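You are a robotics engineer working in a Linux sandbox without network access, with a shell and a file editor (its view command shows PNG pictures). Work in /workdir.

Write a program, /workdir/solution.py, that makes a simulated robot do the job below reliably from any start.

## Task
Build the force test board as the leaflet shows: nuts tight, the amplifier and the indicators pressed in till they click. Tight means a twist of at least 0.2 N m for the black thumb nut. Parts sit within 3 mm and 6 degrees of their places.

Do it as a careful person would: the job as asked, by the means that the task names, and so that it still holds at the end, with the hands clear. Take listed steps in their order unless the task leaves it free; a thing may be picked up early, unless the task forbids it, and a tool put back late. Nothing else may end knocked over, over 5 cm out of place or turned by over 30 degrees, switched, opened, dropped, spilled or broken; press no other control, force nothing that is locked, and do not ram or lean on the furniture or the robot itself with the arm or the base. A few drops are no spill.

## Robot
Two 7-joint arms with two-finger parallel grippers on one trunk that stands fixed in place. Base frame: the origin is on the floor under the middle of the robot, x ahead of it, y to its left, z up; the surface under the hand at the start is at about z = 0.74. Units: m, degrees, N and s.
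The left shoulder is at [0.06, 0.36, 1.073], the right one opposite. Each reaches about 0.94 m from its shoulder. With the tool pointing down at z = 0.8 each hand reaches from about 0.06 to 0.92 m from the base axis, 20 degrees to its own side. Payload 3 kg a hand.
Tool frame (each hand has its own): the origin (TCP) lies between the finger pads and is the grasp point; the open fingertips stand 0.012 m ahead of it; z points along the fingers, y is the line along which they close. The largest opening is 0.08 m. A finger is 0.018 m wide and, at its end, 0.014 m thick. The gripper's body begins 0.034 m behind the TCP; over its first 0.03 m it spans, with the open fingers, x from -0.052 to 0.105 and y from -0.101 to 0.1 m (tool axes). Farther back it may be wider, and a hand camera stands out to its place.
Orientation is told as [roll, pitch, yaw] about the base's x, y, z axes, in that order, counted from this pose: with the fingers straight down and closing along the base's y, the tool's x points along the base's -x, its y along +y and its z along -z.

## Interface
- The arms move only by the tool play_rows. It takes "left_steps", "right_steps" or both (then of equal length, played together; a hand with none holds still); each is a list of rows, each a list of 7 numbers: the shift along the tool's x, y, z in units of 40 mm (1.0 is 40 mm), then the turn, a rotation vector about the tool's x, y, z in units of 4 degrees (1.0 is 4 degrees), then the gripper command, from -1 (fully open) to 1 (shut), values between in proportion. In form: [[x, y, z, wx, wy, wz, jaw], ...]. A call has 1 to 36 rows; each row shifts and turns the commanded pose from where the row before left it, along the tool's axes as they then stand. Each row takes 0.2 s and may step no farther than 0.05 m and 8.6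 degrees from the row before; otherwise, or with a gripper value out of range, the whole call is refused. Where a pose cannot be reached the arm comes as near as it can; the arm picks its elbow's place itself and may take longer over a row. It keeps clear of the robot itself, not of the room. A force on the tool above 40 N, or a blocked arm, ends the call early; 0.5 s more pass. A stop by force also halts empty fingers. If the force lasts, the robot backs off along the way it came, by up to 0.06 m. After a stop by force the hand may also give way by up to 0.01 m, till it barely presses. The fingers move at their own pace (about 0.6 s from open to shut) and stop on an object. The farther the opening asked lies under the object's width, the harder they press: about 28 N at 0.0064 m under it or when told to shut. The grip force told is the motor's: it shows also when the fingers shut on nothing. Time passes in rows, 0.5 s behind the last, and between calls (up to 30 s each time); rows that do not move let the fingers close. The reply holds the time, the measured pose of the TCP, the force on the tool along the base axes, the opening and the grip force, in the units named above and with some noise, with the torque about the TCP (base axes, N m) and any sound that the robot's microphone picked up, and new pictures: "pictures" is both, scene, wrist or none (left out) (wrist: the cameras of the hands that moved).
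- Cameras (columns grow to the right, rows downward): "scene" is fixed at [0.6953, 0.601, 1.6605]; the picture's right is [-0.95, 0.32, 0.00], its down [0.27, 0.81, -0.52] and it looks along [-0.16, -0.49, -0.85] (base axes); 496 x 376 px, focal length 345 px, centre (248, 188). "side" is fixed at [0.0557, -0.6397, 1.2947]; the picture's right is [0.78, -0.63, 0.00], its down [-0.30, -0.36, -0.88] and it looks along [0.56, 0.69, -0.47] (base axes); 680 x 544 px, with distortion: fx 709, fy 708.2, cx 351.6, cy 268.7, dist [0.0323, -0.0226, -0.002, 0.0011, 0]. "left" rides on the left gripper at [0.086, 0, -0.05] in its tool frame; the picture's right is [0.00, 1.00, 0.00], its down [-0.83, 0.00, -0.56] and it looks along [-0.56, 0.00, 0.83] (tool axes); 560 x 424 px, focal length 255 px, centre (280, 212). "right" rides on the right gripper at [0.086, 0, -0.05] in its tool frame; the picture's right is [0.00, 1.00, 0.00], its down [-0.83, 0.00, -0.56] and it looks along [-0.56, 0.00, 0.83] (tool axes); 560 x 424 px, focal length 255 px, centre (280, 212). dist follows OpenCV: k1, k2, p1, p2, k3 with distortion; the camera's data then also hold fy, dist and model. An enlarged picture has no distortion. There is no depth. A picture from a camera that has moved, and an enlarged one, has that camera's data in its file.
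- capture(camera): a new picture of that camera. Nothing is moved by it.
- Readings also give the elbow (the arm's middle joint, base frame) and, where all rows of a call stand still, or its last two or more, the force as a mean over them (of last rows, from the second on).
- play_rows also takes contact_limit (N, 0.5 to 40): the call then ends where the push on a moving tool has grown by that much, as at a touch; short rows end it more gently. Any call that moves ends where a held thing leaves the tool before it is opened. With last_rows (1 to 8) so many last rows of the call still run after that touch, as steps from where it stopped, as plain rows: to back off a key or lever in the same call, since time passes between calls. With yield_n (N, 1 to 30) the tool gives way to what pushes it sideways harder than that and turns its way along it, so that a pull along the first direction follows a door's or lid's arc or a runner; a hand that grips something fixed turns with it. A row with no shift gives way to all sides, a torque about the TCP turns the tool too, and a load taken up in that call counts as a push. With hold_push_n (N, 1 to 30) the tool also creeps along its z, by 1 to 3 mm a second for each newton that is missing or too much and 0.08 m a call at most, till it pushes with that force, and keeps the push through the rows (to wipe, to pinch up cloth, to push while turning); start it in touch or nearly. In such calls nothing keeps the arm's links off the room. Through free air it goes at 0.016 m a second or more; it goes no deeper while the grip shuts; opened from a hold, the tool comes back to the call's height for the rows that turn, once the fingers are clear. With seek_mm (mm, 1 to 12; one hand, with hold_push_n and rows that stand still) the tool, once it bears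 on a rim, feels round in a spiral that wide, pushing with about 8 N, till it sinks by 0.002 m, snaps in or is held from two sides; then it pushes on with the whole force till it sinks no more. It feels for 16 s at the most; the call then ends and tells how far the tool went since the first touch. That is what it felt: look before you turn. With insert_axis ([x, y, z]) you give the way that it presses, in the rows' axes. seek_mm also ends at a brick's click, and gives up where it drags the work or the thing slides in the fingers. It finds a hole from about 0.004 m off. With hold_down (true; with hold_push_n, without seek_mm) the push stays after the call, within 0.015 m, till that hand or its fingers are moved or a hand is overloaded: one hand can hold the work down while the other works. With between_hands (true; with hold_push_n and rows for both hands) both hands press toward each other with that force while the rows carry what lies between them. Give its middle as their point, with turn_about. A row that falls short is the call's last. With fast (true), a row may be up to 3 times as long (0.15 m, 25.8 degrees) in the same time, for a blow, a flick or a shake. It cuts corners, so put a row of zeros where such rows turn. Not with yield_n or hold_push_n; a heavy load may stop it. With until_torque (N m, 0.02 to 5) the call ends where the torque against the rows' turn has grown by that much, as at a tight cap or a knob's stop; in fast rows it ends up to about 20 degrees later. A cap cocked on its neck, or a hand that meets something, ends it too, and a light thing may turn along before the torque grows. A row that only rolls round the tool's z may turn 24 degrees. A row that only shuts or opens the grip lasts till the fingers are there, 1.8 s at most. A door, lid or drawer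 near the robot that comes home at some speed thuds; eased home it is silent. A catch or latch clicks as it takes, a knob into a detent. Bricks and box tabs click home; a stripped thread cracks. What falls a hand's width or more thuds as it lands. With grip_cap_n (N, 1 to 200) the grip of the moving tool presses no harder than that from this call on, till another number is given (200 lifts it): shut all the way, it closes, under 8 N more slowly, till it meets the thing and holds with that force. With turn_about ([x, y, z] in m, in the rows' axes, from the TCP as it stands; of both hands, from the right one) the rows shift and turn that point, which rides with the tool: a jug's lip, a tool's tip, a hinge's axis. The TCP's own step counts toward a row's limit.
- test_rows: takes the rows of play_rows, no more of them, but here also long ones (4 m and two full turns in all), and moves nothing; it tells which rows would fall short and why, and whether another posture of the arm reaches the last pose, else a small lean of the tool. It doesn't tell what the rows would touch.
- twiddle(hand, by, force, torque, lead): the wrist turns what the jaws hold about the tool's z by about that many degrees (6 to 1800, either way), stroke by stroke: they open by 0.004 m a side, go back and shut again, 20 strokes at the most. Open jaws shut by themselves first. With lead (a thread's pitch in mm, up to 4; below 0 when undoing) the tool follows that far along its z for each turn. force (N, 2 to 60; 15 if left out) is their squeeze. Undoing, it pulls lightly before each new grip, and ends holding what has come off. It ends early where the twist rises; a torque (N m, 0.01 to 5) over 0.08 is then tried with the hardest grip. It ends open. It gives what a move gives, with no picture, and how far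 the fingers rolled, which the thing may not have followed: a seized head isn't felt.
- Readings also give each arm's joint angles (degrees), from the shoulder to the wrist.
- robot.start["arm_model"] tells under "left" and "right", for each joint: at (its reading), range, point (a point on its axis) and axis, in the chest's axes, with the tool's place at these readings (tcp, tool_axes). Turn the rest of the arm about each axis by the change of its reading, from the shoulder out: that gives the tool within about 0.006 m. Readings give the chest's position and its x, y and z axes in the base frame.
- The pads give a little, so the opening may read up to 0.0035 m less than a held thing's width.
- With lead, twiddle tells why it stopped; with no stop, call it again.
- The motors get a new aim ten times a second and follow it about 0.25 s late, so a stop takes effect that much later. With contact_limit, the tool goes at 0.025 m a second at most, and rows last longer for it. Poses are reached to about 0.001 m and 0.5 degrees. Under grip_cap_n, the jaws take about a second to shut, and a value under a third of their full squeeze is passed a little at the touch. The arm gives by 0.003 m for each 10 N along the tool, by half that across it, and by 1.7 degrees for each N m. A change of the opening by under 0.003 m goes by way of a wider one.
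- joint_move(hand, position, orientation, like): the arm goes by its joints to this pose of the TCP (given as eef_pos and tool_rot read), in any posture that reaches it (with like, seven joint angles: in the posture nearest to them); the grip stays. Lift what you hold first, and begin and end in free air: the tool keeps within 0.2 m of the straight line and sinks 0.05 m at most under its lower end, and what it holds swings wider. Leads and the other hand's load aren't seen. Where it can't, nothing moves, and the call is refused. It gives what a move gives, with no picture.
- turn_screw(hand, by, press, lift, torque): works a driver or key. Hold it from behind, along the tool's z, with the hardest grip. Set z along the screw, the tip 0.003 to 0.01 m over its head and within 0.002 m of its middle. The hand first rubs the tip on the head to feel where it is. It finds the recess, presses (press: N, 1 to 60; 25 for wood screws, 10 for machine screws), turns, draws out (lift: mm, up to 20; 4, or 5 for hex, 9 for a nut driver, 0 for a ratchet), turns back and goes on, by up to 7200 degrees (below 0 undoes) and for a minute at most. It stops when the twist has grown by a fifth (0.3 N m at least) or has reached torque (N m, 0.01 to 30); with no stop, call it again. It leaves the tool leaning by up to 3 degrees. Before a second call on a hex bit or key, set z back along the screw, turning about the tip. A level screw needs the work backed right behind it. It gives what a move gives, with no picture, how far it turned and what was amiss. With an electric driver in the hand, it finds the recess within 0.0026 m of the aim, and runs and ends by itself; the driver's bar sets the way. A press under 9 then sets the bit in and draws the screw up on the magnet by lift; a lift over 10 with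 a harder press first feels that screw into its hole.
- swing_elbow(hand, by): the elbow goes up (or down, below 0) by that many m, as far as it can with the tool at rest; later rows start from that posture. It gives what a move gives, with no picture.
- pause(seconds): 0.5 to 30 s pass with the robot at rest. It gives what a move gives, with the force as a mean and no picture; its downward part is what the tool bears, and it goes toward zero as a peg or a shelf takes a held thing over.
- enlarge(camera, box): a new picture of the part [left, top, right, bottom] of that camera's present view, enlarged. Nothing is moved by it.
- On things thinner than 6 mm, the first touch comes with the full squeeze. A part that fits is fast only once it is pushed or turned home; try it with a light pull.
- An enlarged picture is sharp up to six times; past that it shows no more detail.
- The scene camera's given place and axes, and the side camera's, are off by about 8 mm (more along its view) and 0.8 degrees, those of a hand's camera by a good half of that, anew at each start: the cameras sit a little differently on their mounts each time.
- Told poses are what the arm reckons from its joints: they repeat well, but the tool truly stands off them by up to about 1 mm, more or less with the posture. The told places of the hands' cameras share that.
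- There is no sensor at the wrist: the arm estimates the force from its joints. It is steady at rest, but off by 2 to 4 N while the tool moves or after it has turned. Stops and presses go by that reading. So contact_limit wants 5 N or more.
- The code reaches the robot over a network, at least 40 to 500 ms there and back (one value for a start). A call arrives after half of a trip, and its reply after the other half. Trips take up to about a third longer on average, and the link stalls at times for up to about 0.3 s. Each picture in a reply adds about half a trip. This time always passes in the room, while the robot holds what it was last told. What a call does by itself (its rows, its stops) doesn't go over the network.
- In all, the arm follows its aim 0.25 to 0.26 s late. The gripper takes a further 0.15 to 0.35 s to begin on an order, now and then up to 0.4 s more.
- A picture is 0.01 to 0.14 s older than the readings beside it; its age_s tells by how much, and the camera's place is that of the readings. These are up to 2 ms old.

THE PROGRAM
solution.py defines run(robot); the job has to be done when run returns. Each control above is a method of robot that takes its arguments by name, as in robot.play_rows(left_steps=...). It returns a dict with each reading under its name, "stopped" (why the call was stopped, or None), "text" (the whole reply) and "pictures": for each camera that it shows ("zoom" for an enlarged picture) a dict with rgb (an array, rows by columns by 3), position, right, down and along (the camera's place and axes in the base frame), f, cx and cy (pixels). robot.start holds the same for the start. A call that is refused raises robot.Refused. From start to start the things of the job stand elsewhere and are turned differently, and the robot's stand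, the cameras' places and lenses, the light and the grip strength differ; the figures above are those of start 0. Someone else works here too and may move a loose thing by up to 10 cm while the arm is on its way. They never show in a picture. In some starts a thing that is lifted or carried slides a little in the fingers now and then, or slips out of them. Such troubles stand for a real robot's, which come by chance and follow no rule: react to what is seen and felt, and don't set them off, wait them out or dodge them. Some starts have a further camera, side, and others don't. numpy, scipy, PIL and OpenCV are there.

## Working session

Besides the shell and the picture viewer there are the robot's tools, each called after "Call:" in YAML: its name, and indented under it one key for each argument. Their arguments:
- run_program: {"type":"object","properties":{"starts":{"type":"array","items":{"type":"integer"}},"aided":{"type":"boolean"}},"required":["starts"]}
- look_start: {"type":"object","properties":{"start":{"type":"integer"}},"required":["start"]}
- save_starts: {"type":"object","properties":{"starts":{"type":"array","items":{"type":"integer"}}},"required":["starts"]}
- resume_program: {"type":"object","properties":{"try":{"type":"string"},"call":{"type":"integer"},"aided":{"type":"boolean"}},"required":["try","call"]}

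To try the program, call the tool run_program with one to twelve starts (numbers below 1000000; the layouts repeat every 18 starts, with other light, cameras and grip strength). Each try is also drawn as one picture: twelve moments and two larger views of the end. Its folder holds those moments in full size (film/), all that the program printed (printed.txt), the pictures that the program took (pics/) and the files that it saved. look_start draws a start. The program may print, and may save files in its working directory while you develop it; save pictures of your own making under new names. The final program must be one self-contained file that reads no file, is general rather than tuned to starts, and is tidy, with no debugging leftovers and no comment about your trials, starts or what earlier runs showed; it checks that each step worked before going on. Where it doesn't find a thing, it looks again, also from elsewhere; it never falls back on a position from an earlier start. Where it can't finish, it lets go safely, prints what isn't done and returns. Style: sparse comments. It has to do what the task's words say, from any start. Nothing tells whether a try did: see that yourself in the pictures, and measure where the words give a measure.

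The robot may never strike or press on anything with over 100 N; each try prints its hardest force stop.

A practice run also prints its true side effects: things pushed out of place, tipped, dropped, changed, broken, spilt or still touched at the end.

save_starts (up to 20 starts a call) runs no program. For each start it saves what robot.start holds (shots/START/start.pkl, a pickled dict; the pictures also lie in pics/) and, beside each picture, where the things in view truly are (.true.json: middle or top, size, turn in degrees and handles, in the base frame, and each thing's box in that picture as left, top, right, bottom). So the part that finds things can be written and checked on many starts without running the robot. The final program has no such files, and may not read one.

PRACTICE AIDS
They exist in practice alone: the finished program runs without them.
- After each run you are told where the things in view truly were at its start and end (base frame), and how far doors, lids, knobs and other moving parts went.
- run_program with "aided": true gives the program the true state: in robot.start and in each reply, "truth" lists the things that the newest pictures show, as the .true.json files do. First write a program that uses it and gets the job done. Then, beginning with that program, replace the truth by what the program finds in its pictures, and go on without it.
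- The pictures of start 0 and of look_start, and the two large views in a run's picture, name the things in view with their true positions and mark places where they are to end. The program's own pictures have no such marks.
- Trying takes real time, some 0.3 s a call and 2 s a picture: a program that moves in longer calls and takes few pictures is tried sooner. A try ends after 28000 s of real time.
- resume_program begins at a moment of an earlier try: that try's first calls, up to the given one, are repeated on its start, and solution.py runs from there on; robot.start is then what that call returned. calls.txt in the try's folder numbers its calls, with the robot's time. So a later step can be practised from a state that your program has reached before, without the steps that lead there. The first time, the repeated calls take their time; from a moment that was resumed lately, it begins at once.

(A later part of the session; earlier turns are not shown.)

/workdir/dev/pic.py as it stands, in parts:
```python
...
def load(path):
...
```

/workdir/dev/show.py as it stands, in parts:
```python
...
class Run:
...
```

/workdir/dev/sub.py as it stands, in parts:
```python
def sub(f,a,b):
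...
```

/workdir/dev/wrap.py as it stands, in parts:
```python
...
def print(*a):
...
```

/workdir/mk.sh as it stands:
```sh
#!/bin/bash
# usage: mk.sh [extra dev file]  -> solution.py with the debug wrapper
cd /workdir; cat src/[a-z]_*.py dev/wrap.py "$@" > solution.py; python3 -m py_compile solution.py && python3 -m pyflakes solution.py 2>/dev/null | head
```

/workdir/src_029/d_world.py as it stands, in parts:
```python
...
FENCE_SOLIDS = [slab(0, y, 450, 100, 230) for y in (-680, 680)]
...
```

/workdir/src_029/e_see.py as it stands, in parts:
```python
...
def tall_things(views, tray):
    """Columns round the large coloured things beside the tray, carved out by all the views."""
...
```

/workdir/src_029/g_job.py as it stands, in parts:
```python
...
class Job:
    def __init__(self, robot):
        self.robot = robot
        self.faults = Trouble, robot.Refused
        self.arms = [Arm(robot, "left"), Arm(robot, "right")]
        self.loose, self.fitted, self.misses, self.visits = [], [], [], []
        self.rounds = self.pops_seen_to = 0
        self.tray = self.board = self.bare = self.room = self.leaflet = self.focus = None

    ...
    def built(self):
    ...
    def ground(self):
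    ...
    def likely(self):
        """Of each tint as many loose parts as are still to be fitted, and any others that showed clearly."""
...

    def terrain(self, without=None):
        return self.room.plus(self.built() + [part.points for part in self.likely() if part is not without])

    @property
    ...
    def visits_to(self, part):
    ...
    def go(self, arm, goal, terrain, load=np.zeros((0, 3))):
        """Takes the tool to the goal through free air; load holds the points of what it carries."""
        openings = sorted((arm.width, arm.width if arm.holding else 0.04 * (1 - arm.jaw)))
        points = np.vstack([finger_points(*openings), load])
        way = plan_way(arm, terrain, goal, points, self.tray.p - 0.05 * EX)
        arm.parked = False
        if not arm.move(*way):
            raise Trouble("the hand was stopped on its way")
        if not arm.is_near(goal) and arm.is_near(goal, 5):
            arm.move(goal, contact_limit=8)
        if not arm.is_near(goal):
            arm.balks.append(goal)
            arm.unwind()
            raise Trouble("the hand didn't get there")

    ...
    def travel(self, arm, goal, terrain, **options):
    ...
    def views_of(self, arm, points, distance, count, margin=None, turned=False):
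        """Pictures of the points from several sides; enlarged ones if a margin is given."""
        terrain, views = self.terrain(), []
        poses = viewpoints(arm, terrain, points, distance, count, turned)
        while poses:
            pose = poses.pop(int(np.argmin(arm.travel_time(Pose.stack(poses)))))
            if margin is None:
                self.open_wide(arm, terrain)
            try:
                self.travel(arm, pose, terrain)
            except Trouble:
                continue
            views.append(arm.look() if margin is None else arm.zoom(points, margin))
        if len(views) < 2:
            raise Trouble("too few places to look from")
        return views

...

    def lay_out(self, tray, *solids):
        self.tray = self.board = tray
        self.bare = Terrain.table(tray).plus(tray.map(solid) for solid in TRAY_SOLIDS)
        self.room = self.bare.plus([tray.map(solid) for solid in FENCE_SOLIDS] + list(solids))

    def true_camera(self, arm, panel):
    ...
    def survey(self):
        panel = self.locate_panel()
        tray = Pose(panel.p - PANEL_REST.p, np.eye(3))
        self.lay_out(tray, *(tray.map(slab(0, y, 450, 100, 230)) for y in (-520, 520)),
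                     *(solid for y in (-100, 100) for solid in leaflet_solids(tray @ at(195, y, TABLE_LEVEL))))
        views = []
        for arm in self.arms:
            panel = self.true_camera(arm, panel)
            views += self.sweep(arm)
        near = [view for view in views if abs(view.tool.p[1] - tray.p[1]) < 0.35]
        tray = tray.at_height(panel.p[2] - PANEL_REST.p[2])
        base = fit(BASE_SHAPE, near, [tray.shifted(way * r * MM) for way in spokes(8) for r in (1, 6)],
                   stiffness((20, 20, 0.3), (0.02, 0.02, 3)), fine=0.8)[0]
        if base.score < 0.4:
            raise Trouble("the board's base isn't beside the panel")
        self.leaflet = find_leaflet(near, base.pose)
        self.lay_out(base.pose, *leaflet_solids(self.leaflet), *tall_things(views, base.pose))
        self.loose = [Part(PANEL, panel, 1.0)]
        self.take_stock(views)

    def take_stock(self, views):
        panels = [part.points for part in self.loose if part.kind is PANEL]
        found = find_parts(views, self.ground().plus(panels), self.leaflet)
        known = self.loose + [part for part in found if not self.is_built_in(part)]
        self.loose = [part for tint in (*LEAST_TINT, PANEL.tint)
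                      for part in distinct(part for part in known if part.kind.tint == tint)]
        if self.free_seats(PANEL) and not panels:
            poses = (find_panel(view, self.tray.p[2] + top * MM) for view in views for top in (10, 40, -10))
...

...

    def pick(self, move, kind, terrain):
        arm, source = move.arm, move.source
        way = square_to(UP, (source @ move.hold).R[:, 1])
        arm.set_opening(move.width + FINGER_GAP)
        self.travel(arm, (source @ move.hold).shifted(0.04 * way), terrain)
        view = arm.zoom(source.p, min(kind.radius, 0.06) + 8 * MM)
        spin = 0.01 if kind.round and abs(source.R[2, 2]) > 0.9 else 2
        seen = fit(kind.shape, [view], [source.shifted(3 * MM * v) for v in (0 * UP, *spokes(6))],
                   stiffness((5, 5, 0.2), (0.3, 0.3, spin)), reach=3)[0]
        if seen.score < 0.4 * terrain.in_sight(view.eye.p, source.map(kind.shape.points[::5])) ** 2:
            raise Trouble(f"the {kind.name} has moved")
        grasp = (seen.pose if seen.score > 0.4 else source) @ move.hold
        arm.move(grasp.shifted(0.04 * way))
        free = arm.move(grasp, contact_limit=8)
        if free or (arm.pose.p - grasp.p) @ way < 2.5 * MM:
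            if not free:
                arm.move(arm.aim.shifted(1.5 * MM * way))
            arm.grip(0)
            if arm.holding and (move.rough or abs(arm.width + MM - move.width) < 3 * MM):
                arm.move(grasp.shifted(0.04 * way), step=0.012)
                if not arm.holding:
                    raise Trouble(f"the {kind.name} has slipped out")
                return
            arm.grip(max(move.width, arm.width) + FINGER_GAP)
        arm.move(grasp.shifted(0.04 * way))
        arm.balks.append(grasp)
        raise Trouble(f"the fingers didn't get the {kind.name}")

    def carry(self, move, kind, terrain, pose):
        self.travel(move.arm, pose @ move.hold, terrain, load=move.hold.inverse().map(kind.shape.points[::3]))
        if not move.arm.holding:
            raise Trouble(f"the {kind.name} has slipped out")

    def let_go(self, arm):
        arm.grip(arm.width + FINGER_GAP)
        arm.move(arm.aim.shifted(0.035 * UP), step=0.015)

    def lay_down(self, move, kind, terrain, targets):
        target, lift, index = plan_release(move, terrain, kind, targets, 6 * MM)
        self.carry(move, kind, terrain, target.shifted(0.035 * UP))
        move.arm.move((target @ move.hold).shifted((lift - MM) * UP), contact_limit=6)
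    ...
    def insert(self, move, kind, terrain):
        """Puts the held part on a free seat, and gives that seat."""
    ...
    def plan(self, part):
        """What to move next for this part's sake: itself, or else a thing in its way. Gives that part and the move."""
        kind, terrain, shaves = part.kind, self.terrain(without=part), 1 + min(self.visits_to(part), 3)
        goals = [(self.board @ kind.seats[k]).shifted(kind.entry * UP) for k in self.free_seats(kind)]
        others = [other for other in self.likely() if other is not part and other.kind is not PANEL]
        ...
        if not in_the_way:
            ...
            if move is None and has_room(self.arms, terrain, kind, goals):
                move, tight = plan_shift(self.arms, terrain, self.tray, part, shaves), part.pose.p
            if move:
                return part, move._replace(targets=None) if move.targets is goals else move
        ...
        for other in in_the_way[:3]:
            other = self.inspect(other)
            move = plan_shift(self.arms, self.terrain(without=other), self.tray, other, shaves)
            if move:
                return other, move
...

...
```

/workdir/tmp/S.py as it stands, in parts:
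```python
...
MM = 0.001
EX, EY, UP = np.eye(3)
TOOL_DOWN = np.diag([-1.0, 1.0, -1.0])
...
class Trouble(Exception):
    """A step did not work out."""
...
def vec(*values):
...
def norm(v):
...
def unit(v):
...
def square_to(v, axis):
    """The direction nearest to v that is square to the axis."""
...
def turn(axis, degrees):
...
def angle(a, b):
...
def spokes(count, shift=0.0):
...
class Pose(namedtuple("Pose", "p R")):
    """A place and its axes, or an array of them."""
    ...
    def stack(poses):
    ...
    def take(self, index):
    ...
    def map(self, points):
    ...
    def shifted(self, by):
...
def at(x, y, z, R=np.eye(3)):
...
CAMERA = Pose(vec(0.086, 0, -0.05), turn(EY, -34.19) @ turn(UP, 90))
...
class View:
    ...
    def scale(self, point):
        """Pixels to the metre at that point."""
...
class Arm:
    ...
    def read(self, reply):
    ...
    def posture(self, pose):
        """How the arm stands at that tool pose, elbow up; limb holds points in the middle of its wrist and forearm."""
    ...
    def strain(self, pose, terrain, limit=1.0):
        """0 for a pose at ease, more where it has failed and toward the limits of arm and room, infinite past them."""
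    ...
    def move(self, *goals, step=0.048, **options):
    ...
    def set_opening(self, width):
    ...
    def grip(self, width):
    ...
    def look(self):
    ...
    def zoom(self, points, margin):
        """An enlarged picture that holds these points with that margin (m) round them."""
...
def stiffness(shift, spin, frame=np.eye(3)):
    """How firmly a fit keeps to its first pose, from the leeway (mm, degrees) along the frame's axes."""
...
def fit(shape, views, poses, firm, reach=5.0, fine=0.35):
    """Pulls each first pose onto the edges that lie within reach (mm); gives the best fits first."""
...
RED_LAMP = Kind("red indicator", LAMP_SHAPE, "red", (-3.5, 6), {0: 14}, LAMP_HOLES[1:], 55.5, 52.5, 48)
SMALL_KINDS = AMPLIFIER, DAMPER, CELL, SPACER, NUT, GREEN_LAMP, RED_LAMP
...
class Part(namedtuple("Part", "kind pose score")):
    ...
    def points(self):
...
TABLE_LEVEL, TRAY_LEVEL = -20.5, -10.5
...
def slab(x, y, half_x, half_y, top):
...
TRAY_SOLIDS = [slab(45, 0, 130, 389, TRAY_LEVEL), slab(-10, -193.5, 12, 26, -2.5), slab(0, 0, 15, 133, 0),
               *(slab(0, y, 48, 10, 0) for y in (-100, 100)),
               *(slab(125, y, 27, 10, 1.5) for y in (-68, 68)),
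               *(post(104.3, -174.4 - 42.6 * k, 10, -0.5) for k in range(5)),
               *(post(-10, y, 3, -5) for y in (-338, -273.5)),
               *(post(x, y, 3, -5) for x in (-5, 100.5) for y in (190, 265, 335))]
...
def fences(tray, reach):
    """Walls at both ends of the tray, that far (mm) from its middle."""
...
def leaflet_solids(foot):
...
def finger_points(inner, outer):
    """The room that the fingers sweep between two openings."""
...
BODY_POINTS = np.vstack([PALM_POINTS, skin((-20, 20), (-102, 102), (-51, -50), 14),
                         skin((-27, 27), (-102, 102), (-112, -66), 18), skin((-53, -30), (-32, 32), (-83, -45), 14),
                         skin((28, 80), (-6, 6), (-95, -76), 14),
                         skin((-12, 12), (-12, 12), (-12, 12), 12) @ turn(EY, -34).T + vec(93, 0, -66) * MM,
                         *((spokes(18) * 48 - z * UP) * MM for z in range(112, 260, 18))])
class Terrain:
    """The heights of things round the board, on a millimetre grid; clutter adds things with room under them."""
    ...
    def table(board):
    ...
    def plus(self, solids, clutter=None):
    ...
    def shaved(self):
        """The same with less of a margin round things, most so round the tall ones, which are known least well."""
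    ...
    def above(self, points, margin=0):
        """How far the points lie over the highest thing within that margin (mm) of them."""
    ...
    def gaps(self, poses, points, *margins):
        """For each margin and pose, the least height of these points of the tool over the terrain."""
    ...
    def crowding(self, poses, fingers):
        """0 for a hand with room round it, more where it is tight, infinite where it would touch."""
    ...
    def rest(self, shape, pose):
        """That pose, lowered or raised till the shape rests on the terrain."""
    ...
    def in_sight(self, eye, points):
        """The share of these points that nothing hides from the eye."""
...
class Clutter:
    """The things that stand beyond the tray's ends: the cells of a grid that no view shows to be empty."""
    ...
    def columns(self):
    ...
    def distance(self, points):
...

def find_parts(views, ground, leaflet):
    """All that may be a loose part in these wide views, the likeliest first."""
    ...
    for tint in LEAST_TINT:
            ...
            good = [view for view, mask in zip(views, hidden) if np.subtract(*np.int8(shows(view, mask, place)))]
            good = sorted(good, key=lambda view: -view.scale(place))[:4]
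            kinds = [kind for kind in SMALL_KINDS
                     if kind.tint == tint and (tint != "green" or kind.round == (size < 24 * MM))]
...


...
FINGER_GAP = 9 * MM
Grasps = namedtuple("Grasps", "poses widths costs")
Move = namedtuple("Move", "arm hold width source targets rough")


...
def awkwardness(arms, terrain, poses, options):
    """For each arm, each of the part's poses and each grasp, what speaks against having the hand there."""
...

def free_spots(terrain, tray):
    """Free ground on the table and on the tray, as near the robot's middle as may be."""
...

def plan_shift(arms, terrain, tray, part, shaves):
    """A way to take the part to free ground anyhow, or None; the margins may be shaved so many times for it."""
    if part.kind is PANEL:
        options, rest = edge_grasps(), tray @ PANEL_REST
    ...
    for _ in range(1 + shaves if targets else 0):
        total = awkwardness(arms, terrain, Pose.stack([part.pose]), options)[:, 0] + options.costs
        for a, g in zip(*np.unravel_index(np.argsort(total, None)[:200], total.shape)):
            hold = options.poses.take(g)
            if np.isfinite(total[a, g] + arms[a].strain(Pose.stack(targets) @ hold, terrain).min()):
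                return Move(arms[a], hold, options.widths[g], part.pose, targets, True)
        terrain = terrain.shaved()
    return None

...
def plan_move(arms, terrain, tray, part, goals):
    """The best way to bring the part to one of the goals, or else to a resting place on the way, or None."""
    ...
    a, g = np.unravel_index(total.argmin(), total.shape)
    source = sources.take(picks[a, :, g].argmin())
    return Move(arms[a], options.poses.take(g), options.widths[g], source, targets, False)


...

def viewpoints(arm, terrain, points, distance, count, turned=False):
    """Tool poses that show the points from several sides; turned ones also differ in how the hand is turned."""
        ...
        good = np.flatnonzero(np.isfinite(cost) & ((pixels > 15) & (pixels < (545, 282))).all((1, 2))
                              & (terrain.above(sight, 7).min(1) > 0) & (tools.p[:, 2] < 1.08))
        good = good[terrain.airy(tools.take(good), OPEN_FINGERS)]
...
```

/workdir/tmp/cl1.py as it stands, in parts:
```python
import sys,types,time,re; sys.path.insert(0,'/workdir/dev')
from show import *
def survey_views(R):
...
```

View /workdir/tmp/m.png

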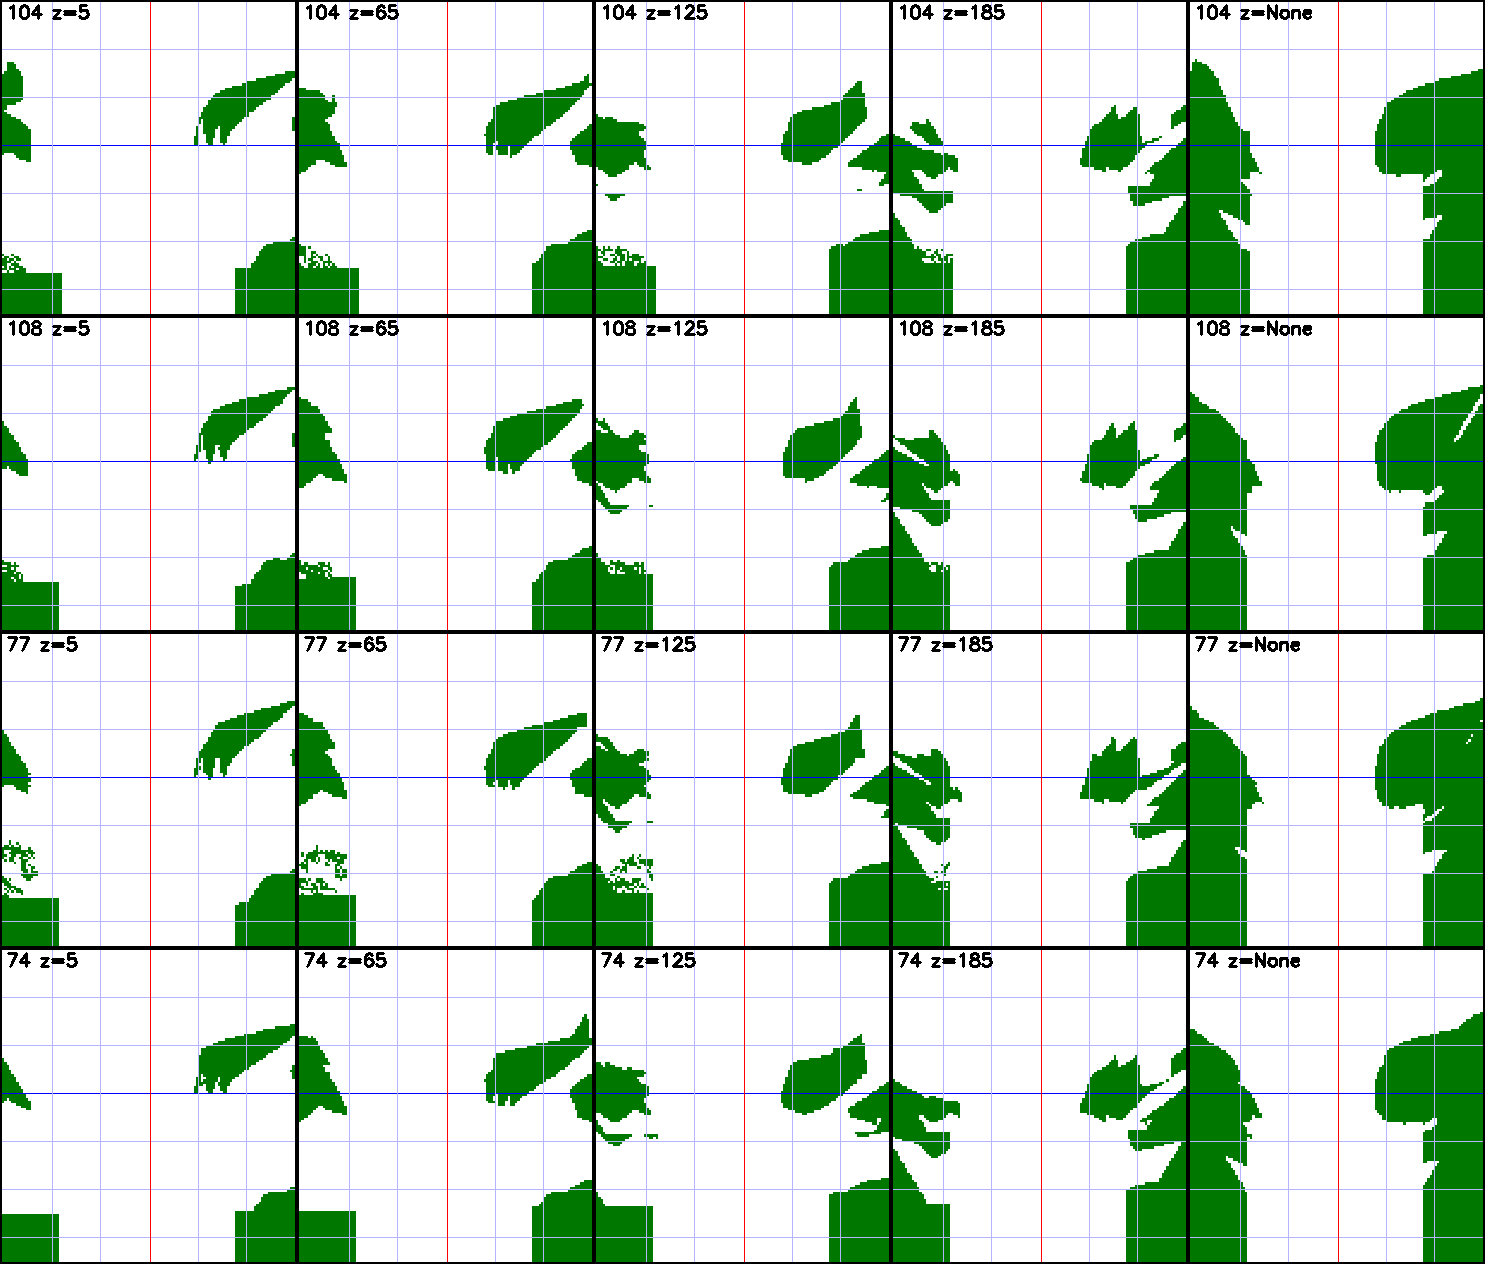

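View /workdir/tmp/m2.png

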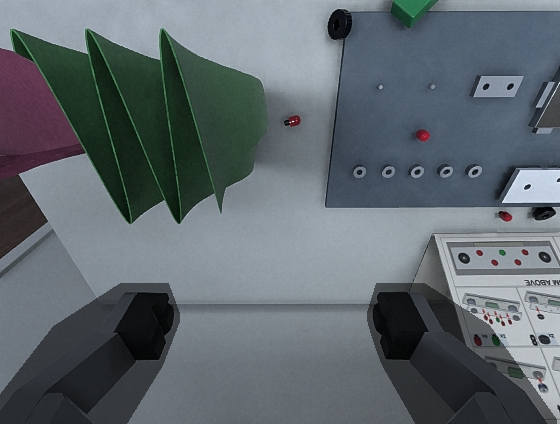

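```bash
cd /workdir && cat > tmp/ed2.py <<'E'
import sys; sys.path.insert(0,'/workdir/dev')
from sub import sub
sub('f','''Move = namedtuple("Move", "arm hold width source targets rough")
''','''Move = namedtuple("Move", "arm hold width source targets rough lift slide")
''')
sub('f','''def plan_shift(arms, terrain, tray, part, shaves):
    """A way to take the part to free ground anyhow, or None; the margins may be shaved so many times for it."""
''','''def straight_up(tool):
    return 0.04 * square_to(UP, tool.R[:, 1])


def way_out(terrain, hollow, tool, fingers, hub):
    """A lift from that grasp and a slide toward the hub that bring the hand from under any overhang, or None."""
    steps = np.linspace(0.125, 1, 8)[:, None]
    for far, lean in itertools.product(np.arange(0, 0.17, 0.02), (0, 20, -20, 40, -40)):
        lift, slide = turn(tool.R[:, 1], lean) @ straight_up(tool), far * unit((hub - tool.p) * vec(1, 1, 0))
        poses = Pose.stack([tool.shifted(by) for by in (*steps * lift, *lift + steps * slide)])
        if (np.isfinite(terrain.crowding(poses.take([-1]), fingers)).all()
                and np.isfinite(hollow.crowding(poses, fingers)).all()):
            return lift, slide
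    return None


def plan_shift(arms, terrain, hollow, tray, part, shaves):
    """A way to take the part to free ground anyhow, or None; the margins may be shaved so many times for it."""
''')
sub('f','''        total = awkwardness(arms, terrain, Pose.stack([part.pose]), options)[:, 0] + options.costs
        for a, g in zip(*np.unravel_index(np.argsort(total, None)[:200], total.shape)):
            hold = options.poses.take(g)
            if np.isfinite(total[a, g] + arms[a].strain(Pose.stack(targets) @ hold, terrain).min()):
                return Move(arms[a], hold, options.widths[g], part.pose, targets, True)
        terrain = terrain.shaved()
''','''        total = awkwardness(arms, hollow, Pose.stack([part.pose]), options)[:, 0] + options.costs
        for a, g in zip(*np.unravel_index(np.argsort(total, None)[:200], total.shape)):
            hold, width = options.poses.take(g), options.widths[g]
            if np.isfinite(total[a, g] + arms[a].strain(Pose.stack(targets) @ hold, terrain).min()):
                way = way_out(terrain, hollow, part.pose @ hold, finger_points(width, width + FINGER_GAP), hub_of(tray))
                if way:
                    return Move(arms[a], hold, width, part.pose, targets, True, *way)
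        terrain, hollow = terrain.shaved(), hollow.shaved()
''')
sub('f','''    source = sources.take(picks[a, :, g].argmin())
    return Move(arms[a], options.poses.take(g), options.widths[g], source, targets, False)
''','''    source, hold = sources.take(picks[a, :, g].argmin()), options.poses.take(g)
    return Move(arms[a], hold, options.widths[g], source, targets, False, straight_up(source @ hold), np.zeros(3))
''')
sub('f','''def free_spots(''','''def hub_of(tray):
    return tray.p - 0.05 * EX


def free_spots(''')
sub('f','''def viewpoints(arm, terrain, points''','''def viewpoints(arm, terrain, hollow, points''')
sub('f','''& (terrain.above(sight, 7).min(1) > 0) &''','''& (hollow.above(sight, 7).min(1) > 0) &''')
sub('e','''def find_parts(views, ground, leaflet):''','''def find_parts(views, ground, hollow, leaflet):''')
sub('e','''            good = sorted(good, key=lambda view: -view.scale(place))[:4]
''','''            good = [view for view in good if hollow.in_sight(view.eye.p, place[None])] or good
            good = sorted(good, key=lambda view: -view.scale(place))[:4]
''')
sub('g','''self.bare = self.room = self.leaflet''','''self.bare = self.room = self.hollow = self.leaflet''')
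sub('g','''    def terrain(self, without=None):
        return self.room.plus(self.built() + [part.points for part in self.likely() if part is not without])
''','''    def terrain(self, without=None, hollow=False):
        """All that the hands must keep clear of; unless hollow, tall things count as solid down to the table."""
        parts = [part.points for part in self.likely() if part is not without]
        return (self.hollow if hollow else self.room).plus(self.built() + parts)
''')
sub('g','''self.tray.p - 0.05 * EX)''','''hub_of(self.tray))''')
sub('g','''viewpoints(arm, terrain, points, distance''','''viewpoints(arm, terrain, self.terrain(hollow=True), points, distance''')
sub('g','''    def lay_out(self, tray, *solids):
        self.tray = self.board = tray
        self.bare = Terrain.table(tray).plus(tray.map(solid) for solid in TRAY_SOLIDS)
        self.room = self.bare.plus([tray.map(solid) for solid in FENCE_SOLIDS] + list(solids))
''','''    def lay_out(self, tray, leaflets, reach, clutter=None):
        self.tray = self.board = tray
        self.bare = Terrain.table(tray).plus(tray.map(solid) for solid in TRAY_SOLIDS)
        backed = self.bare.plus(solid for foot in leaflets for solid in leaflet_solids(foot))
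        self.room = backed.plus(fences(tray, reach) + (clutter.columns() if clutter else []))
        self.hollow = backed.plus(fences(tray, 690), clutter) if clutter else self.room
''')
sub('g','''        self.lay_out(tray, *(tray.map(slab(0, y, 450, 100, 230)) for y in (-520, 520)),
                     *(solid for y in (-100, 100) for solid in leaflet_solids(tray @ at(195, y, TABLE_LEVEL))))
''','''        self.lay_out(tray, [tray @ at(195, y, TABLE_LEVEL) for y in (-100, 100)], 420)
''')
sub('g','''        self.lay_out(base.pose, *leaflet_solids(self.leaflet), *tall_things(views, base.pose))
''','''        self.lay_out(base.pose, [self.leaflet], 580, Clutter(views, base.pose))
''')
sub('g','''find_parts(views, self.ground().plus(panels), self.leaflet)''','''find_parts(views, self.ground().plus(panels), self.hollow, self.leaflet)''')
s=open('/workdir/src/g_job.py').read()
a=s.index('    def pick('); b=s.index('    def carry(')
s=s[:a]+'''    def pick(self, move, kind, terrain):
        arm, over = move.arm, (move.source @ move.hold).shifted(move.lift)
        arm.set_opening(move.width + FINGER_GAP)
        self.travel(arm, over.shifted(move.slide), terrain)
        if not move.slide.any():
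            return self.grasp(move, kind)
        try:
            if not arm.move(over, contact_limit=6):
                raise Trouble(f"the hand was stopped on its way to the {kind.name}")
            self.grasp(move, kind)
        finally:
            arm.move(over.shifted(move.slide), step=0.015)

    def grasp(self, move, kind):
        """From over the part: looks once more, grips it and lifts it."""
        arm, source, way = move.arm, move.source, unit(move.lift)
        view = arm.zoom(source.p, min(kind.radius, 0.06) + 8 * MM)
        spin = 0.01 if kind.round and abs(source.R[2, 2]) > 0.9 else 2
        seen = fit(kind.shape, [view], [source.shifted(3 * MM * v) for v in (0 * UP, *spokes(6))],
                   stiffness((5, 5, 0.2), (0.3, 0.3, spin)), reach=3)[0]
        if seen.score < 0.4 * self.terrain(hollow=True).in_sight(view.eye.p, source.map(kind.shape.points[::5])) ** 2:
            raise Trouble(f"the {kind.name} has moved")
        tool = (seen.pose if seen.score > 0.4 else source) @ move.hold
        arm.move(tool.shifted(move.lift))
        free = arm.move(tool, contact_limit=8)
        if free or (arm.pose.p - tool.p) @ way < 2.5 * MM:
            if not free:
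                arm.move(arm.aim.shifted(1.5 * MM * way))
            arm.grip(0)
            if arm.holding and (move.rough or abs(arm.width + MM - move.width) < 3 * MM):
                arm.move(tool.shifted(move.lift), step=0.012)
                if not arm.holding:
                    raise Trouble(f"the {kind.name} has slipped out")
                return
            arm.grip(max(move.width, arm.width) + FINGER_GAP)
        arm.move(tool.shifted(move.lift))
        arm.balks.append(tool)
        raise Trouble(f"the fingers didn't get the {kind.name}")

'''+s[b:]
open('/workdir/src/g_job.py','w').write(s)
sub('g','''                move, tight = plan_shift(self.arms, terrain, self.tray, part, shaves), part.pose.p
''','''                move, tight = shift(part), part.pose.p
''')
sub('g','''            move = plan_shift(self.arms, self.terrain(without=other), self.tray, other, shaves)
''','''            move = shift(other)
''')
sub('g','''        kind, terrain, shaves = part.kind, self.terrain(without=part), 1 + min(self.visits_to(part), 3)
''','''        def shift(thing):
            return plan_shift(self.arms, self.terrain(without=thing), self.terrain(without=thing, hollow=True),
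                              self.tray, thing, 1 + min(self.visits_to(part), 3))

        kind, terrain = part.kind, self.terrain(without=part)
''')
E
python3 tmp/ed2.py && cat > tmp/cl2.py <<'E'
import sys; sys.path.insert(0,'/workdir/tmp')
from cl1 import *
from multiprocessing import Pool
def job_of(name):
    R=Run(name); W=pickle.load(open(R.dir+'/W.pkl','rb')); tray=Pose(*W['tray'])
    rb=types.SimpleNamespace(start=pickle.load(open('/workdir/shots/%d/start.pkl'%(R.start%18),'rb')),Refused=KeyError)
    J=Job(rb); J.leaflet=Pose(*W['leaflet']); J.lay_out(tray,[J.leaflet],580,Clutter(survey_views(R),tray)); J.W=W; J.R=R
    return J
def cell(a):
    K,x,y,yaw=a
    K={k.name:k for k in SMALL_KINDS}[K]; pose=J.bare.rest(K.shape,Pose(J.tray.p+vec(x,y,0)*MM,turn(UP,yaw))); part=Part(K,pose,.9)
    d=J.hollow.clutter.distance(part.points).min()
    if d<2*MM: return '  ## '
    J.loose=[part]; T=J.terrain(without=part); H=J.terrain(without=part,hollow=True)
    try: vs=viewpoints(J.arms[1],J.terrain(),J.terrain(hollow=True),pose.p[None],.19,2); e=[(v@CAMERA).p-pose.p for v in vs]; v='' if angle(*e)>18 else '~'
    except Trouble: v='!'
    goals=[(J.board@q).shifted(K.entry*UP) for q in K.seats]
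    if y>-475 or x<-70 or x>130:
        if plan_move(J.arms,T,J.tray,part,goals): return '%5s'%('ok'+v)
    for sh in (0,2):
        m=plan_shift(J.arms,T,H,J.tray,part,sh)
        if m: return '%5s'%('%s%d%s'%('rs'[sh>0],round(norm(m.slide)*100),v))
    return '%5s'%('X%d'%(d*1e3)+v)
if __name__=='__main__':
    J=job_of(sys.argv[1]); xs=range(-85,156,20)
    for K in sys.argv[2:]:
        print(K); print('     '+''.join('%5d'%x for x in xs)); t=time.time()
        with Pool(2) as P:
            for y in (-440,-455,-470,-485,-500,-520,-540):
                print(y,''.join(P.map(cell,[(K,x,y,40) for x in xs],1)),flush=True)
        print(time.time()-t)
E
OMP_NUM_THREADS=1 timeout 570 python3 tmp/cl2.py 029_start106 'red indicator' 'thumb nut'
```

```text
red indicator
       -85  -65  -45  -25   -5   15   35   55   75   95  115  135  155
-440    ok   ok   ok   ok   ok   ok   ok   ok   ok   ok   ok   ok   ok
-455    ok   ok  X42  X32  X26  X23   ok   ok   ok   ok   ok   ok   ok
-470    ok   r2   s0  X20  X12  X11  X13   s0   ok   ok   ok   ok   ok
-485    ok   r2   s0   X9  ##   ##   ##    X3   r0   r0   r0   ok   ok
-500    r0   s0  X26   X7  ##   ##   ##   ##   ##    r0   r0   ok   ok
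-520    r0  X42  X23   X7  ##   ##   ##   ##   ##   ##    r0   ok   ok
-540   X62  X43  X25  X10  ##   ##   ##   ##   ##   ##    X4   ok   ok
85.53941369056702
thumb nut
       -85  -65  -45  -25   -5   15   35   55   75   95  115  135  155
-440    ok   ok   ok   ok   ok   ok   ok   ok   ok   ok   ok   ok   ok
-455    ok   ok  X38  X27  X20  X19  X22   ok   ok   ok   ok   ok   ok
-470    ok   r2  X28  X14   X7   X5  X10  X11   ok   ok   ok   ok   ok
-485    ok   r2  X21   X5  ##   ##   ##   ##    X7   r0   r0   ok   ok
-500    r0  X40  X20   X4  ##   ##   ##   ##   ##    X5   r0   ok   ok
-520    r2  X37  X20   X4  ##   ##   ##   ##   ##   ##    r0   ok   ok
-540   X57  X38  X22  X7~  ##   ##   ##   ##   ##   ##   ##   X13   ok
55.055519104003906
```

```bash
cd /workdir && cat > tmp/cl3.py <<'E'
import sys; sys.path.insert(0,'/workdir/tmp')
from cl2 import *
np.set_printoptions(precision=2,suppress=True,linewidth=200)
J=job_of('029_start106'); arm=J.arms[1]; print(arm.shoulder,J.tray.p)
for x,y in ((-25,-478),(-43,-524),(15,-460)):
    K=RED_LAMP; pose=J.bare.rest(K.shape,Pose(J.tray.p+vec(x,y,0)*MM,np.eye(3))); T=J.terrain(); H=J.terrain(hollow=True)
    print(x,y,'rows: direction the hand leans toward; cols tilt x (camera up / camera down)')
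    for lean in range(60,241,15):
        row=''
        for tilt in (20,30,40,50):
            for flip in (0,180):
                R=turn(UP,lean)@turn(EY,tilt)@turn(UP,flip)@TOOL_DOWN
                tool=Pose(pose.p+7*MM*UP-6*MM*R[:,2],R); P=Pose.stack([tool]); f=finger_points(.015,.024)
                q=arm.posture(tool)
                near=dict(st=(q.stretch-.88)/.1,sh=(.45-q.stretch)/.09,ro=(q.roll-60)/40,b=(35-q.bend)/21,B=(q.bend-130)/20,sp=(abs(q.spin+45)-115)/35,li=(.105-H.above(q.limb,18).min())/.03)
                k=max(near,key=near.get)
                row+=' | f%3.0f b%3.0f %2s%4.1f'%(H.gaps(P,f,2)[0,0]*1e3,H.gaps(P,BODY_POINTS,7)[0,0]*1e3,k,near[k])
        print('%3d'%lean,row)
E
python3 tmp/cl3.py
```

```text
[ 0.06 -0.36  1.07] [0.59 0.11 0.76]
-25 -478 rows: direction the hand leans toward; cols tilt x (camera up / camera down)
 60  | f -4 b -9 li 2.7 | f -4 b -9 li 2.7 | f -4 b -9 li 1.9 | f -4 b -9 li 1.9 | f -4 b -9 li 0.9 | f -4 b-11 sp 1.3 | f -4 b -9 li 0.0 | f -4 b-30 sp 1.2
 75  | f -4 b -9 li 2.6 | f -4 b -9 li 2.6 | f -4 b -9 li 1.9 | f -4 b -9 li 1.9 | f -4 b -9 li 0.9 | f -4 b-11 sp 1.4 | f -4 b -9 li-0.0 | f -4 b-30 sp 1.3
 90  | f -3 b -9 li 2.5 | f -3 b -9 li 2.5 | f -1 b -9 li 2.0 | f -1 b -9 li 2.0 | f -2 b -9 li 1.1 | f -2 b-11 sp 1.4 | f -2 b -9 li 0.1 | f -2 b-30 sp 1.3
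105  | f  5 b -9 li 2.5 | f  5 b -9 li 2.5 | f  4 b -9 li 2.2 | f  4 b -9 li 2.2 | f  4 b -9 li 1.3 | f  4 b-11 sp 1.4 | f  4 b -9 ro 0.4 | f  4 b-30 sp 1.3
120  | f  9 b -9 li 2.8 | f  9 b -9 li 2.8 | f  8 b -9 li 2.5 | f  8 b -9 li 2.5 | f  7 b -9 li 1.6 | f  7 b-11 li 1.6 | f  7 b -9 ro 0.9 | f  7 b-30 sp 1.2
135  | f 10 b -9 li 3.6 | f 10 b -9 li 3.6 | f  9 b -9 li 3.0 | f  9 b -9 li 3.0 | f  8 b -9 li 1.9 | f  8 b -8 li 1.9 | f  8 b -9 ro 1.4 | f  8 b-30 ro 1.4
150  | f  8 b -9 li 4.1 | f  8 b -9 li 4.1 | f  7 b -9 li 3.5 | f  7 b -9 li 3.5 | f  7 b -9 li 2.2 | f  7 b -8 li 2.2 | f  7 b -9 ro 1.9 | f  7 b-20 ro 1.9
165  | f  6 b -9 li 3.8 | f  6 b -9 li 3.8 | f  5 b -9 li 3.8 | f  5 b -9 li 3.8 | f  5 b -9 li 3.1 | f  5 b -9 li 3.1 | f  5 b -9 li 2.6 | f  5 b-20 li 2.6
180  | f  2 b -9 li 3.4 | f  2 b -9 li 3.4 | f  1 b -9 li 4.2 | f  1 b -9 li 4.2 | f  1 b -9 li 3.3 | f  1 b -9 li 3.3 | f  1 b -9 li 3.4 | f  1 b-20 li 3.4
195  | f -4 b -9 li 3.1 | f -4 b -9 li 3.1 | f -2 b -9 li 3.7 | f -2 b -9 li 3.7 | f -3 b -9 li 3.9 | f -3 b -9 li 3.9 | f -3 b -9 li 3.8 | f -3 b-20 li 3.8
210  | f -4 b -9 li 2.5 | f -4 b -9 li 2.5 | f -4 b -9 li 3.4 | f -4 b -9 li 3.4 | f -4 b -9 li 4.2 | f -4 b -9 li 4.2 | f -4 b -9 li 3.7 | f -4 b-20 li 3.7
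225  | f -4 b -9 li 2.3 | f -4 b -9 li 2.3 | f -4 b -9 li 3.5 | f -4 b -9 li 3.5 | f -4 b -9 li 4.0 | f -4 b -9 li 4.0 | f -4 b -9 li 4.1 | f -4 b-20 li 4.1
240  | f -4 b -9 li 2.4 | f -4 b -9 li 2.4 | f -4 b -9 li 3.8 | f -4 b -9 li 3.8 | f -4 b -9 li 4.0 | f -4 b -9 li 4.0 | f -4 b-98 li 4.0 | f -4 b-98 li 4.0
-43 -524 rows: direction the hand leans toward; cols tilt x (camera up / camera down)
 60  | f -4 b -9 li 3.2 | f -4 b -9 li 3.2 | f -4 b -9 li 3.3 | f -4 b -9 li 3.3 | f -4 b -9 li 2.4 | f -4 b -9 li 2.4 | f -4 b -9 li 1.5 | f -4 b-20 li 1.5
 75  | f -4 b -9 li 2.9 | f -4 b -9 li 2.9 | f -4 b -9 li 3.0 | f -4 b -9 li 3.0 | f -4 b -9 li 2.4 | f -4 b -9 li 2.4 | f -4 b -9 li 1.5 | f -4 b-20 li 1.5
 90  | f -4 b -9 li 2.6 | f -4 b -9 li 2.6 | f -4 b -9 li 2.7 | f -4 b -9 li 2.7 | f -4 b -9 li 2.3 | f -4 b -9 li 2.3 | f -4 b -9 li 1.5 | f -4 b-27 li 1.5
105  | f -4 b -9 li 2.4 | f -4 b -9 li 2.4 | f -4 b -9 li 2.6 | f -4 b -9 li 2.6 | f -4 b -9 li 2.2 | f -4 b -9 li 2.2 | f -4 b -9 li 1.4 | f -4 b-20 li 1.4
120  | f -3 b -9 li 2.9 | f -3 b -9 li 2.9 | f -3 b -9 li 2.6 | f -3 b -9 li 2.6 | f -4 b -9 li 2.1 | f -4 b -9 li 2.1 | f -2 b -9 li 1.3 | f -2 b-20 li 1.3
135  | f -4 b -9 li 3.5 | f -4 b -9 li 3.5 | f -1 b -9 li 2.8 | f -1 b -9 li 2.8 | f  0 b -9 li 2.4 | f  0 b -9 li 2.4 | f  3 b -9 li 1.7 | f  3 b-20 li 1.7
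150  | f  2 b -9 li 4.2 | f  2 b -9 li 4.2 | f  5 b -9 li 3.3 | f  5 b -9 li 3.3 | f  7 b -9 li 3.4 | f  7 b -9 li 3.4 | f  8 b -9 li 3.0 | f  8 b-20 li 3.0
165  | f 10 b -9 li 4.2 | f 10 b -9 li 4.2 | f  9 b -9 li 4.2 | f  9 b -9 li 4.2 | f  8 b -9 li 4.1 | f  8 b -7 li 4.1 | f  8 b -9 li 3.5 | f  8 b-20 li 3.5
180  | f 10 b -9 li 4.2 | f 10 b -9 li 4.2 | f  9 b -9 li 3.8 | f  9 b -9 li 3.8 | f  8 b -9 li 4.2 | f  8 b -4 li 4.2 | f  8 b -9 li 3.9 | f  8 b-20 li 3.9
195  | f 10 b -9 li 4.1 | f 10 b -9 li 4.1 | f  9 b -9 li 4.2 | f  9 b -9 li 4.2 | f  8 b -9 li 3.8 | f  8 b -9 li 3.8 | f  8 b -9 li 4.2 | f  8 b-20 li 4.2
210  | f  2 b -9 li 3.7 | f  2 b -9 li 3.7 | f  4 b -9 li 4.0 | f  4 b -9 li 4.0 | f  7 b -9 li 3.9 | f  7 b -9 li 3.9 | f  8 b -9 li 4.2 | f  8 b-20 li 4.2
225  | f -4 b -9 li 3.5 | f -4 b -9 li 3.5 | f -3 b -9 li 3.9 | f -3 b -9 li 3.9 | f -3 b-55 li 3.9 | f -3 b-55 li 3.9 | f  0 b-115 li 4.2 | f  0 b-115 li 4.2
240  | f -4 b -9 li 3.5 | f -4 b -9 li 3.5 | f -4 b -9 li 4.0 | f -4 b -9 li 4.0 | f -4 b-88 li 3.9 | f -4 b-88 li 3.9 | f -4 b-145 li 4.2 | f -4 b-145 li 4.2
15 -460 rows: direction the hand leans toward; cols tilt x (camera up / camera down)
 60  | f  2 b -9 li 2.0 | f  2 b -9 li 2.0 | f  4 b -9 li 1.0 | f  4 b -9 sp 1.4 | f  6 b -9 li 0.2 | f  6 b-15 sp 1.4 | f  6 b -5 st-0.6 | f  6 b-37 sp 1.3
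 75  | f 10 b -9 li 2.2 | f 10 b -9 li 2.2 | f  9 b -9 li 1.2 | f  9 b -8 sp 1.6 | f  8 b -9 li 0.2 | f  8 b-11 sp 1.5 | f  8 b -3 ro-0.3 | f  8 b-30 sp 1.4
 90  | f 10 b -9 li 2.4 | f 10 b -9 li 2.4 | f  9 b -9 li 1.5 | f  9 b -8 sp 1.7 | f  8 b -9 li 0.5 | f  8 b-11 sp 1.6 | f  8 b -4 ro-0.0 | f  8 b-30 sp 1.4
105  | f 10 b -9 li 2.8 | f 10 b -9 li 2.8 | f  9 b -9 li 2.0 | f  9 b -9 li 2.0 | f  8 b -9 li 1.0 | f  8 b-13 sp 1.6 | f  8 b -6 ro 0.3 | f  8 b-34 sp 1.4
120  | f  4 b -9 li 3.2 | f  4 b -9 li 3.2 | f  5 b -9 li 2.6 | f  5 b -9 li 2.6 | f  4 b -9 li 1.6 | f  4 b-11 li 1.6 | f  4 b -5 ro 0.8 | f  4 b-30 sp 1.3
135  | f -3 b -9 li 3.8 | f -3 b -9 li 3.8 | f -2 b -9 li 3.3 | f -2 b -9 li 3.3 | f -0 b -9 li 2.2 | f -0 b-11 li 2.2 | f -0 b -2 ro 1.2 | f -0 b-30 ro 1.2
150  | f -4 b -9 li 4.1 | f -4 b -9 li 4.1 | f -4 b -9 li 3.6 | f -4 b -9 li 3.6 | f -4 b -8 li 2.8 | f -4 b-11 li 2.8 | f -4 b -1 ro 1.8 | f -4 b-29 ro 1.8
165  | f -4 b -9 li 3.4 | f -4 b -9 li 3.4 | f -4 b -9 li 3.4 | f -4 b -9 li 3.4 | f -4 b -9 li 3.3 | f -4 b -9 li 3.3 | f -4 b -7 ro 2.4 | f -4 b-20 ro 2.4
180  | f -4 b -9 li 2.6 | f -4 b -9 li 2.6 | f -4 b -9 li 2.6 | f -4 b -9 li 2.6 | f -4 b -9 li 4.2 | f -4 b -9 li 4.2 | f -4 b -9 li 3.1 | f -4 b-20 li 3.1
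195  | f -4 b -9 li 1.9 | f -4 b -9 li 1.9 | f -4 b -9 li 2.8 | f -4 b -9 li 2.8 | f -4 b -9 li 4.2 | f -4 b -9 li 4.2 | f -4 b -9 li 4.0 | f -4 b-20 li 4.0
210  | f -4 b -9 li 1.6 | f -4 b -9 li 1.6 | f -4 b -9 li 2.6 | f -4 b -9 li 2.6 | f -4 b -9 li 3.9 | f -4 b -9 li 3.9 | f -4 b -9 li 4.1 | f -4 b-20 li 4.1
225  | f -4 b -9 li 2.1 | f -4 b -9 li 2.1 | f -4 b -9 li 2.9 | f -4 b -9 li 2.9 | f -4 b -9 li 4.0 | f -4 b -9 li 4.0 | f -4 b -9 li 4.2 | f -4 b-20 li 4.2
240  | f -4 b -9 li 2.7 | f -4 b -9 li 2.7 | f -4 b -9 li 3.4 | f -4 b -9 li 3.4 | f -4 b -9 li 4.0 | f -4 b -9 li 4.0 | f -4 b -9 li 4.2 | f -4 b-20 li 4.2
```

```bash
cd /workdir && cat > dev/ex12.py <<'E'

def _run(robot):
    arm=Arm(robot,'right'); B=vec(.5913,.1058,.7405)
    R=turn(UP,95)@turn(EY,46)@TOOL_DOWN
    arm.set_opening(0.0); arm.jaw=0.9
    arm.move(Pose(B+vec(0,-380,300)*MM,R)); arm.move(Pose(B+vec(0,-400,62)*MM,R))
    def rec(tag):
        r=robot.pause(seconds=1.0); robot.enlarge(camera='scene',box=[280,0,496,164]); arm.look()
        builtins.print(tag,np.round((arm.pose.p-B)*1e3,1),r['right_ft_force'])
    rec('start')
    for y in (-455,-465,-475,-485,-495):
        ok=arm.move(Pose(B+vec(0,y,62)*MM,R),contact_limit=6); rec(ok)
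    arm.move(Pose(B+vec(0,-400,62)*MM,R),step=0.005); rec('back')
    arm.move(Pose(B+vec(0,-380,300)*MM,R))
E
./mk.sh dev/ex12.py; python3 -c "
import json;print(json.load(open('runs/029_start106/pics/000_scene.json')))"
```

```text
{'position': [0.3221, 0.7849, 1.4575], 'right': [-0.9465, -0.3226, 0.0], 'down': [-0.2201, 0.6458, -0.7311], 'along': [0.2359, -0.692, -0.6823], 'f': 459.9, 'cx': 248.0, 'cy': 188.0, 'age_s': 0.019}
```

Call:
run_program:
  starts: [106]

```text
start 106: the program ran to its end; ended at 50 s after 30 calls; force stops 0; side effects: none; picture: runs/030_start106/film.png
truly, at the start (base frame, m): rubber damper middle [0.476, 0.303, 0.745], turned -3.0 degrees; load cell middle [0.594, 0.396, 0.758], turned -84.0 degrees; brass spacer middle [0.64, 0.467, 0.754], turned 37.0 degrees; rubber damper middle [0.706, 0.342, 0.755], turned -14.0 degrees; load cell middle [0.792, 0.411, 0.748], turned -21.0 degrees; brass spacer middle [0.775, 0.21, 0.75], turned 72.0 degrees; white lamp panel middle [0.715, 0.105, 0.766], turned -90.0 degrees; black thumb nut middle [0.543, -0.322, 0.747], turned 46.0 degrees; black thumb nut middle [0.518, 0.018, 0.757], turned -44.0 degrees; green amplifier middle [0.569, -0.263, 0.762], turned 150.0 degrees; red indicator middle [0.615, -0.334, 0.751], turned -34.0 degrees; red indicator middle [0.521, -0.062, 0.761], turned -177.0 degrees; green indicator middle [0.777, -0.072, 0.751], turned 10.0 degrees; red indicator middle [0.639, -0.111, 0.761], turned 143.0 degrees; red indicator middle [0.486, 0.079, 0.751], turned -22.0 degrees; force board base middle [0.59, 0.105, 0.786], turned -90.0 degrees
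truly, at the end (base frame, m): rubber damper middle [0.476, 0.303, 0.745], turned -3.0 degrees; load cell middle [0.594, 0.396, 0.758], turned -84.0 degrees; brass spacer middle [0.64, 0.467, 0.754], turned 37.0 degrees; rubber damper middle [0.706, 0.342, 0.755], turned -14.0 degrees; load cell middle [0.792, 0.411, 0.748], turned -21.0 degrees; brass spacer middle [0.775, 0.21, 0.75], turned 72.0 degrees; white lamp panel middle [0.715, 0.105, 0.766], turned -90.0 degrees; black thumb nut middle [0.543, -0.322, 0.747], turned 46.0 degrees; black thumb nut middle [0.518, 0.018, 0.757], turned -44.0 degrees; green amplifier middle [0.569, -0.263, 0.762], turned 150.0 degrees; red indicator middle [0.615, -0.334, 0.751], turned -34.0 degrees; red indicator middle [0.521, -0.062, 0.761], turned -177.0 degrees; green indicator middle [0.777, -0.072, 0.751], turned 10.0 degrees; red indicator middle [0.639, -0.111, 0.761], turned 143.0 degrees; red indicator middle [0.486, 0.079, 0.751], turned -22.0 degrees; force board base middle [0.59, 0.105, 0.786], turned -90.0 degrees
start [  -0.7 -399.6   62. ] [2.6, 1.4, 6.0]
True [   0.5 -455.2   62. ] [-0.9, 0.1, 0.7]
True [-4.000e-01 -4.648e+02  6.190e+01] [0.8, 0.5, -0.8]
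True [ 3.000e-01 -4.749e+02  6.170e+01] [0.0, -1.3, 1.6]
True [ 3.00e-01 -4.85e+02  6.19e+01] [-0.6, 1.2, -2.4]
True [-3.000e-01 -4.956e+02  6.170e+01] [-0.1, -0.6, 1.8]
back [-2.000e-01 -3.994e+02  6.190e+01] [1.0, 0.0, 1.5]
```

```bash
cd /workdir && python3 - <<'E'
import cv2,glob,numpy as np
fs=sorted(f for f in glob.glob('runs/030_start106/pics/*.png') if '/000_' not in f); print(fs)
z=[cv2.resize(cv2.imread(f),(372,282)) for f in fs if 'zoom' in f]; w=[cv2.resize(cv2.imread(f),(372,282)) for f in fs if 'right' in f]
z+= [z[0]*0]; w+=[w[0]*0]
cv2.imwrite('tmp/m.png',np.vstack([np.hstack(z[:4]),np.hstack(z[4:8]),np.hstack(w[:4]),np.hstack(w[4:8])]))
E
```

```text
['runs/030_start106/pics/005_zoom.png', 'runs/030_start106/pics/006_right.png', 'runs/030_start106/pics/010_zoom.png', 'runs/030_start106/pics/011_right.png', 'runs/030_start106/pics/015_zoom.png', 'runs/030_start106/pics/016_right.png', 'runs/030_start106/pics/020_zoom.png', 'runs/030_start106/pics/021_right.png', 'runs/030_start106/pics/025_zoom.png', 'runs/030_start106/pics/026_right.png', 'runs/030_start106/pics/030_zoom.png', 'runs/030_start106/pics/031_right.png', 'runs/030_start106/pics/035_zoom.png', 'runs/030_start106/pics/036_right.png']
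```

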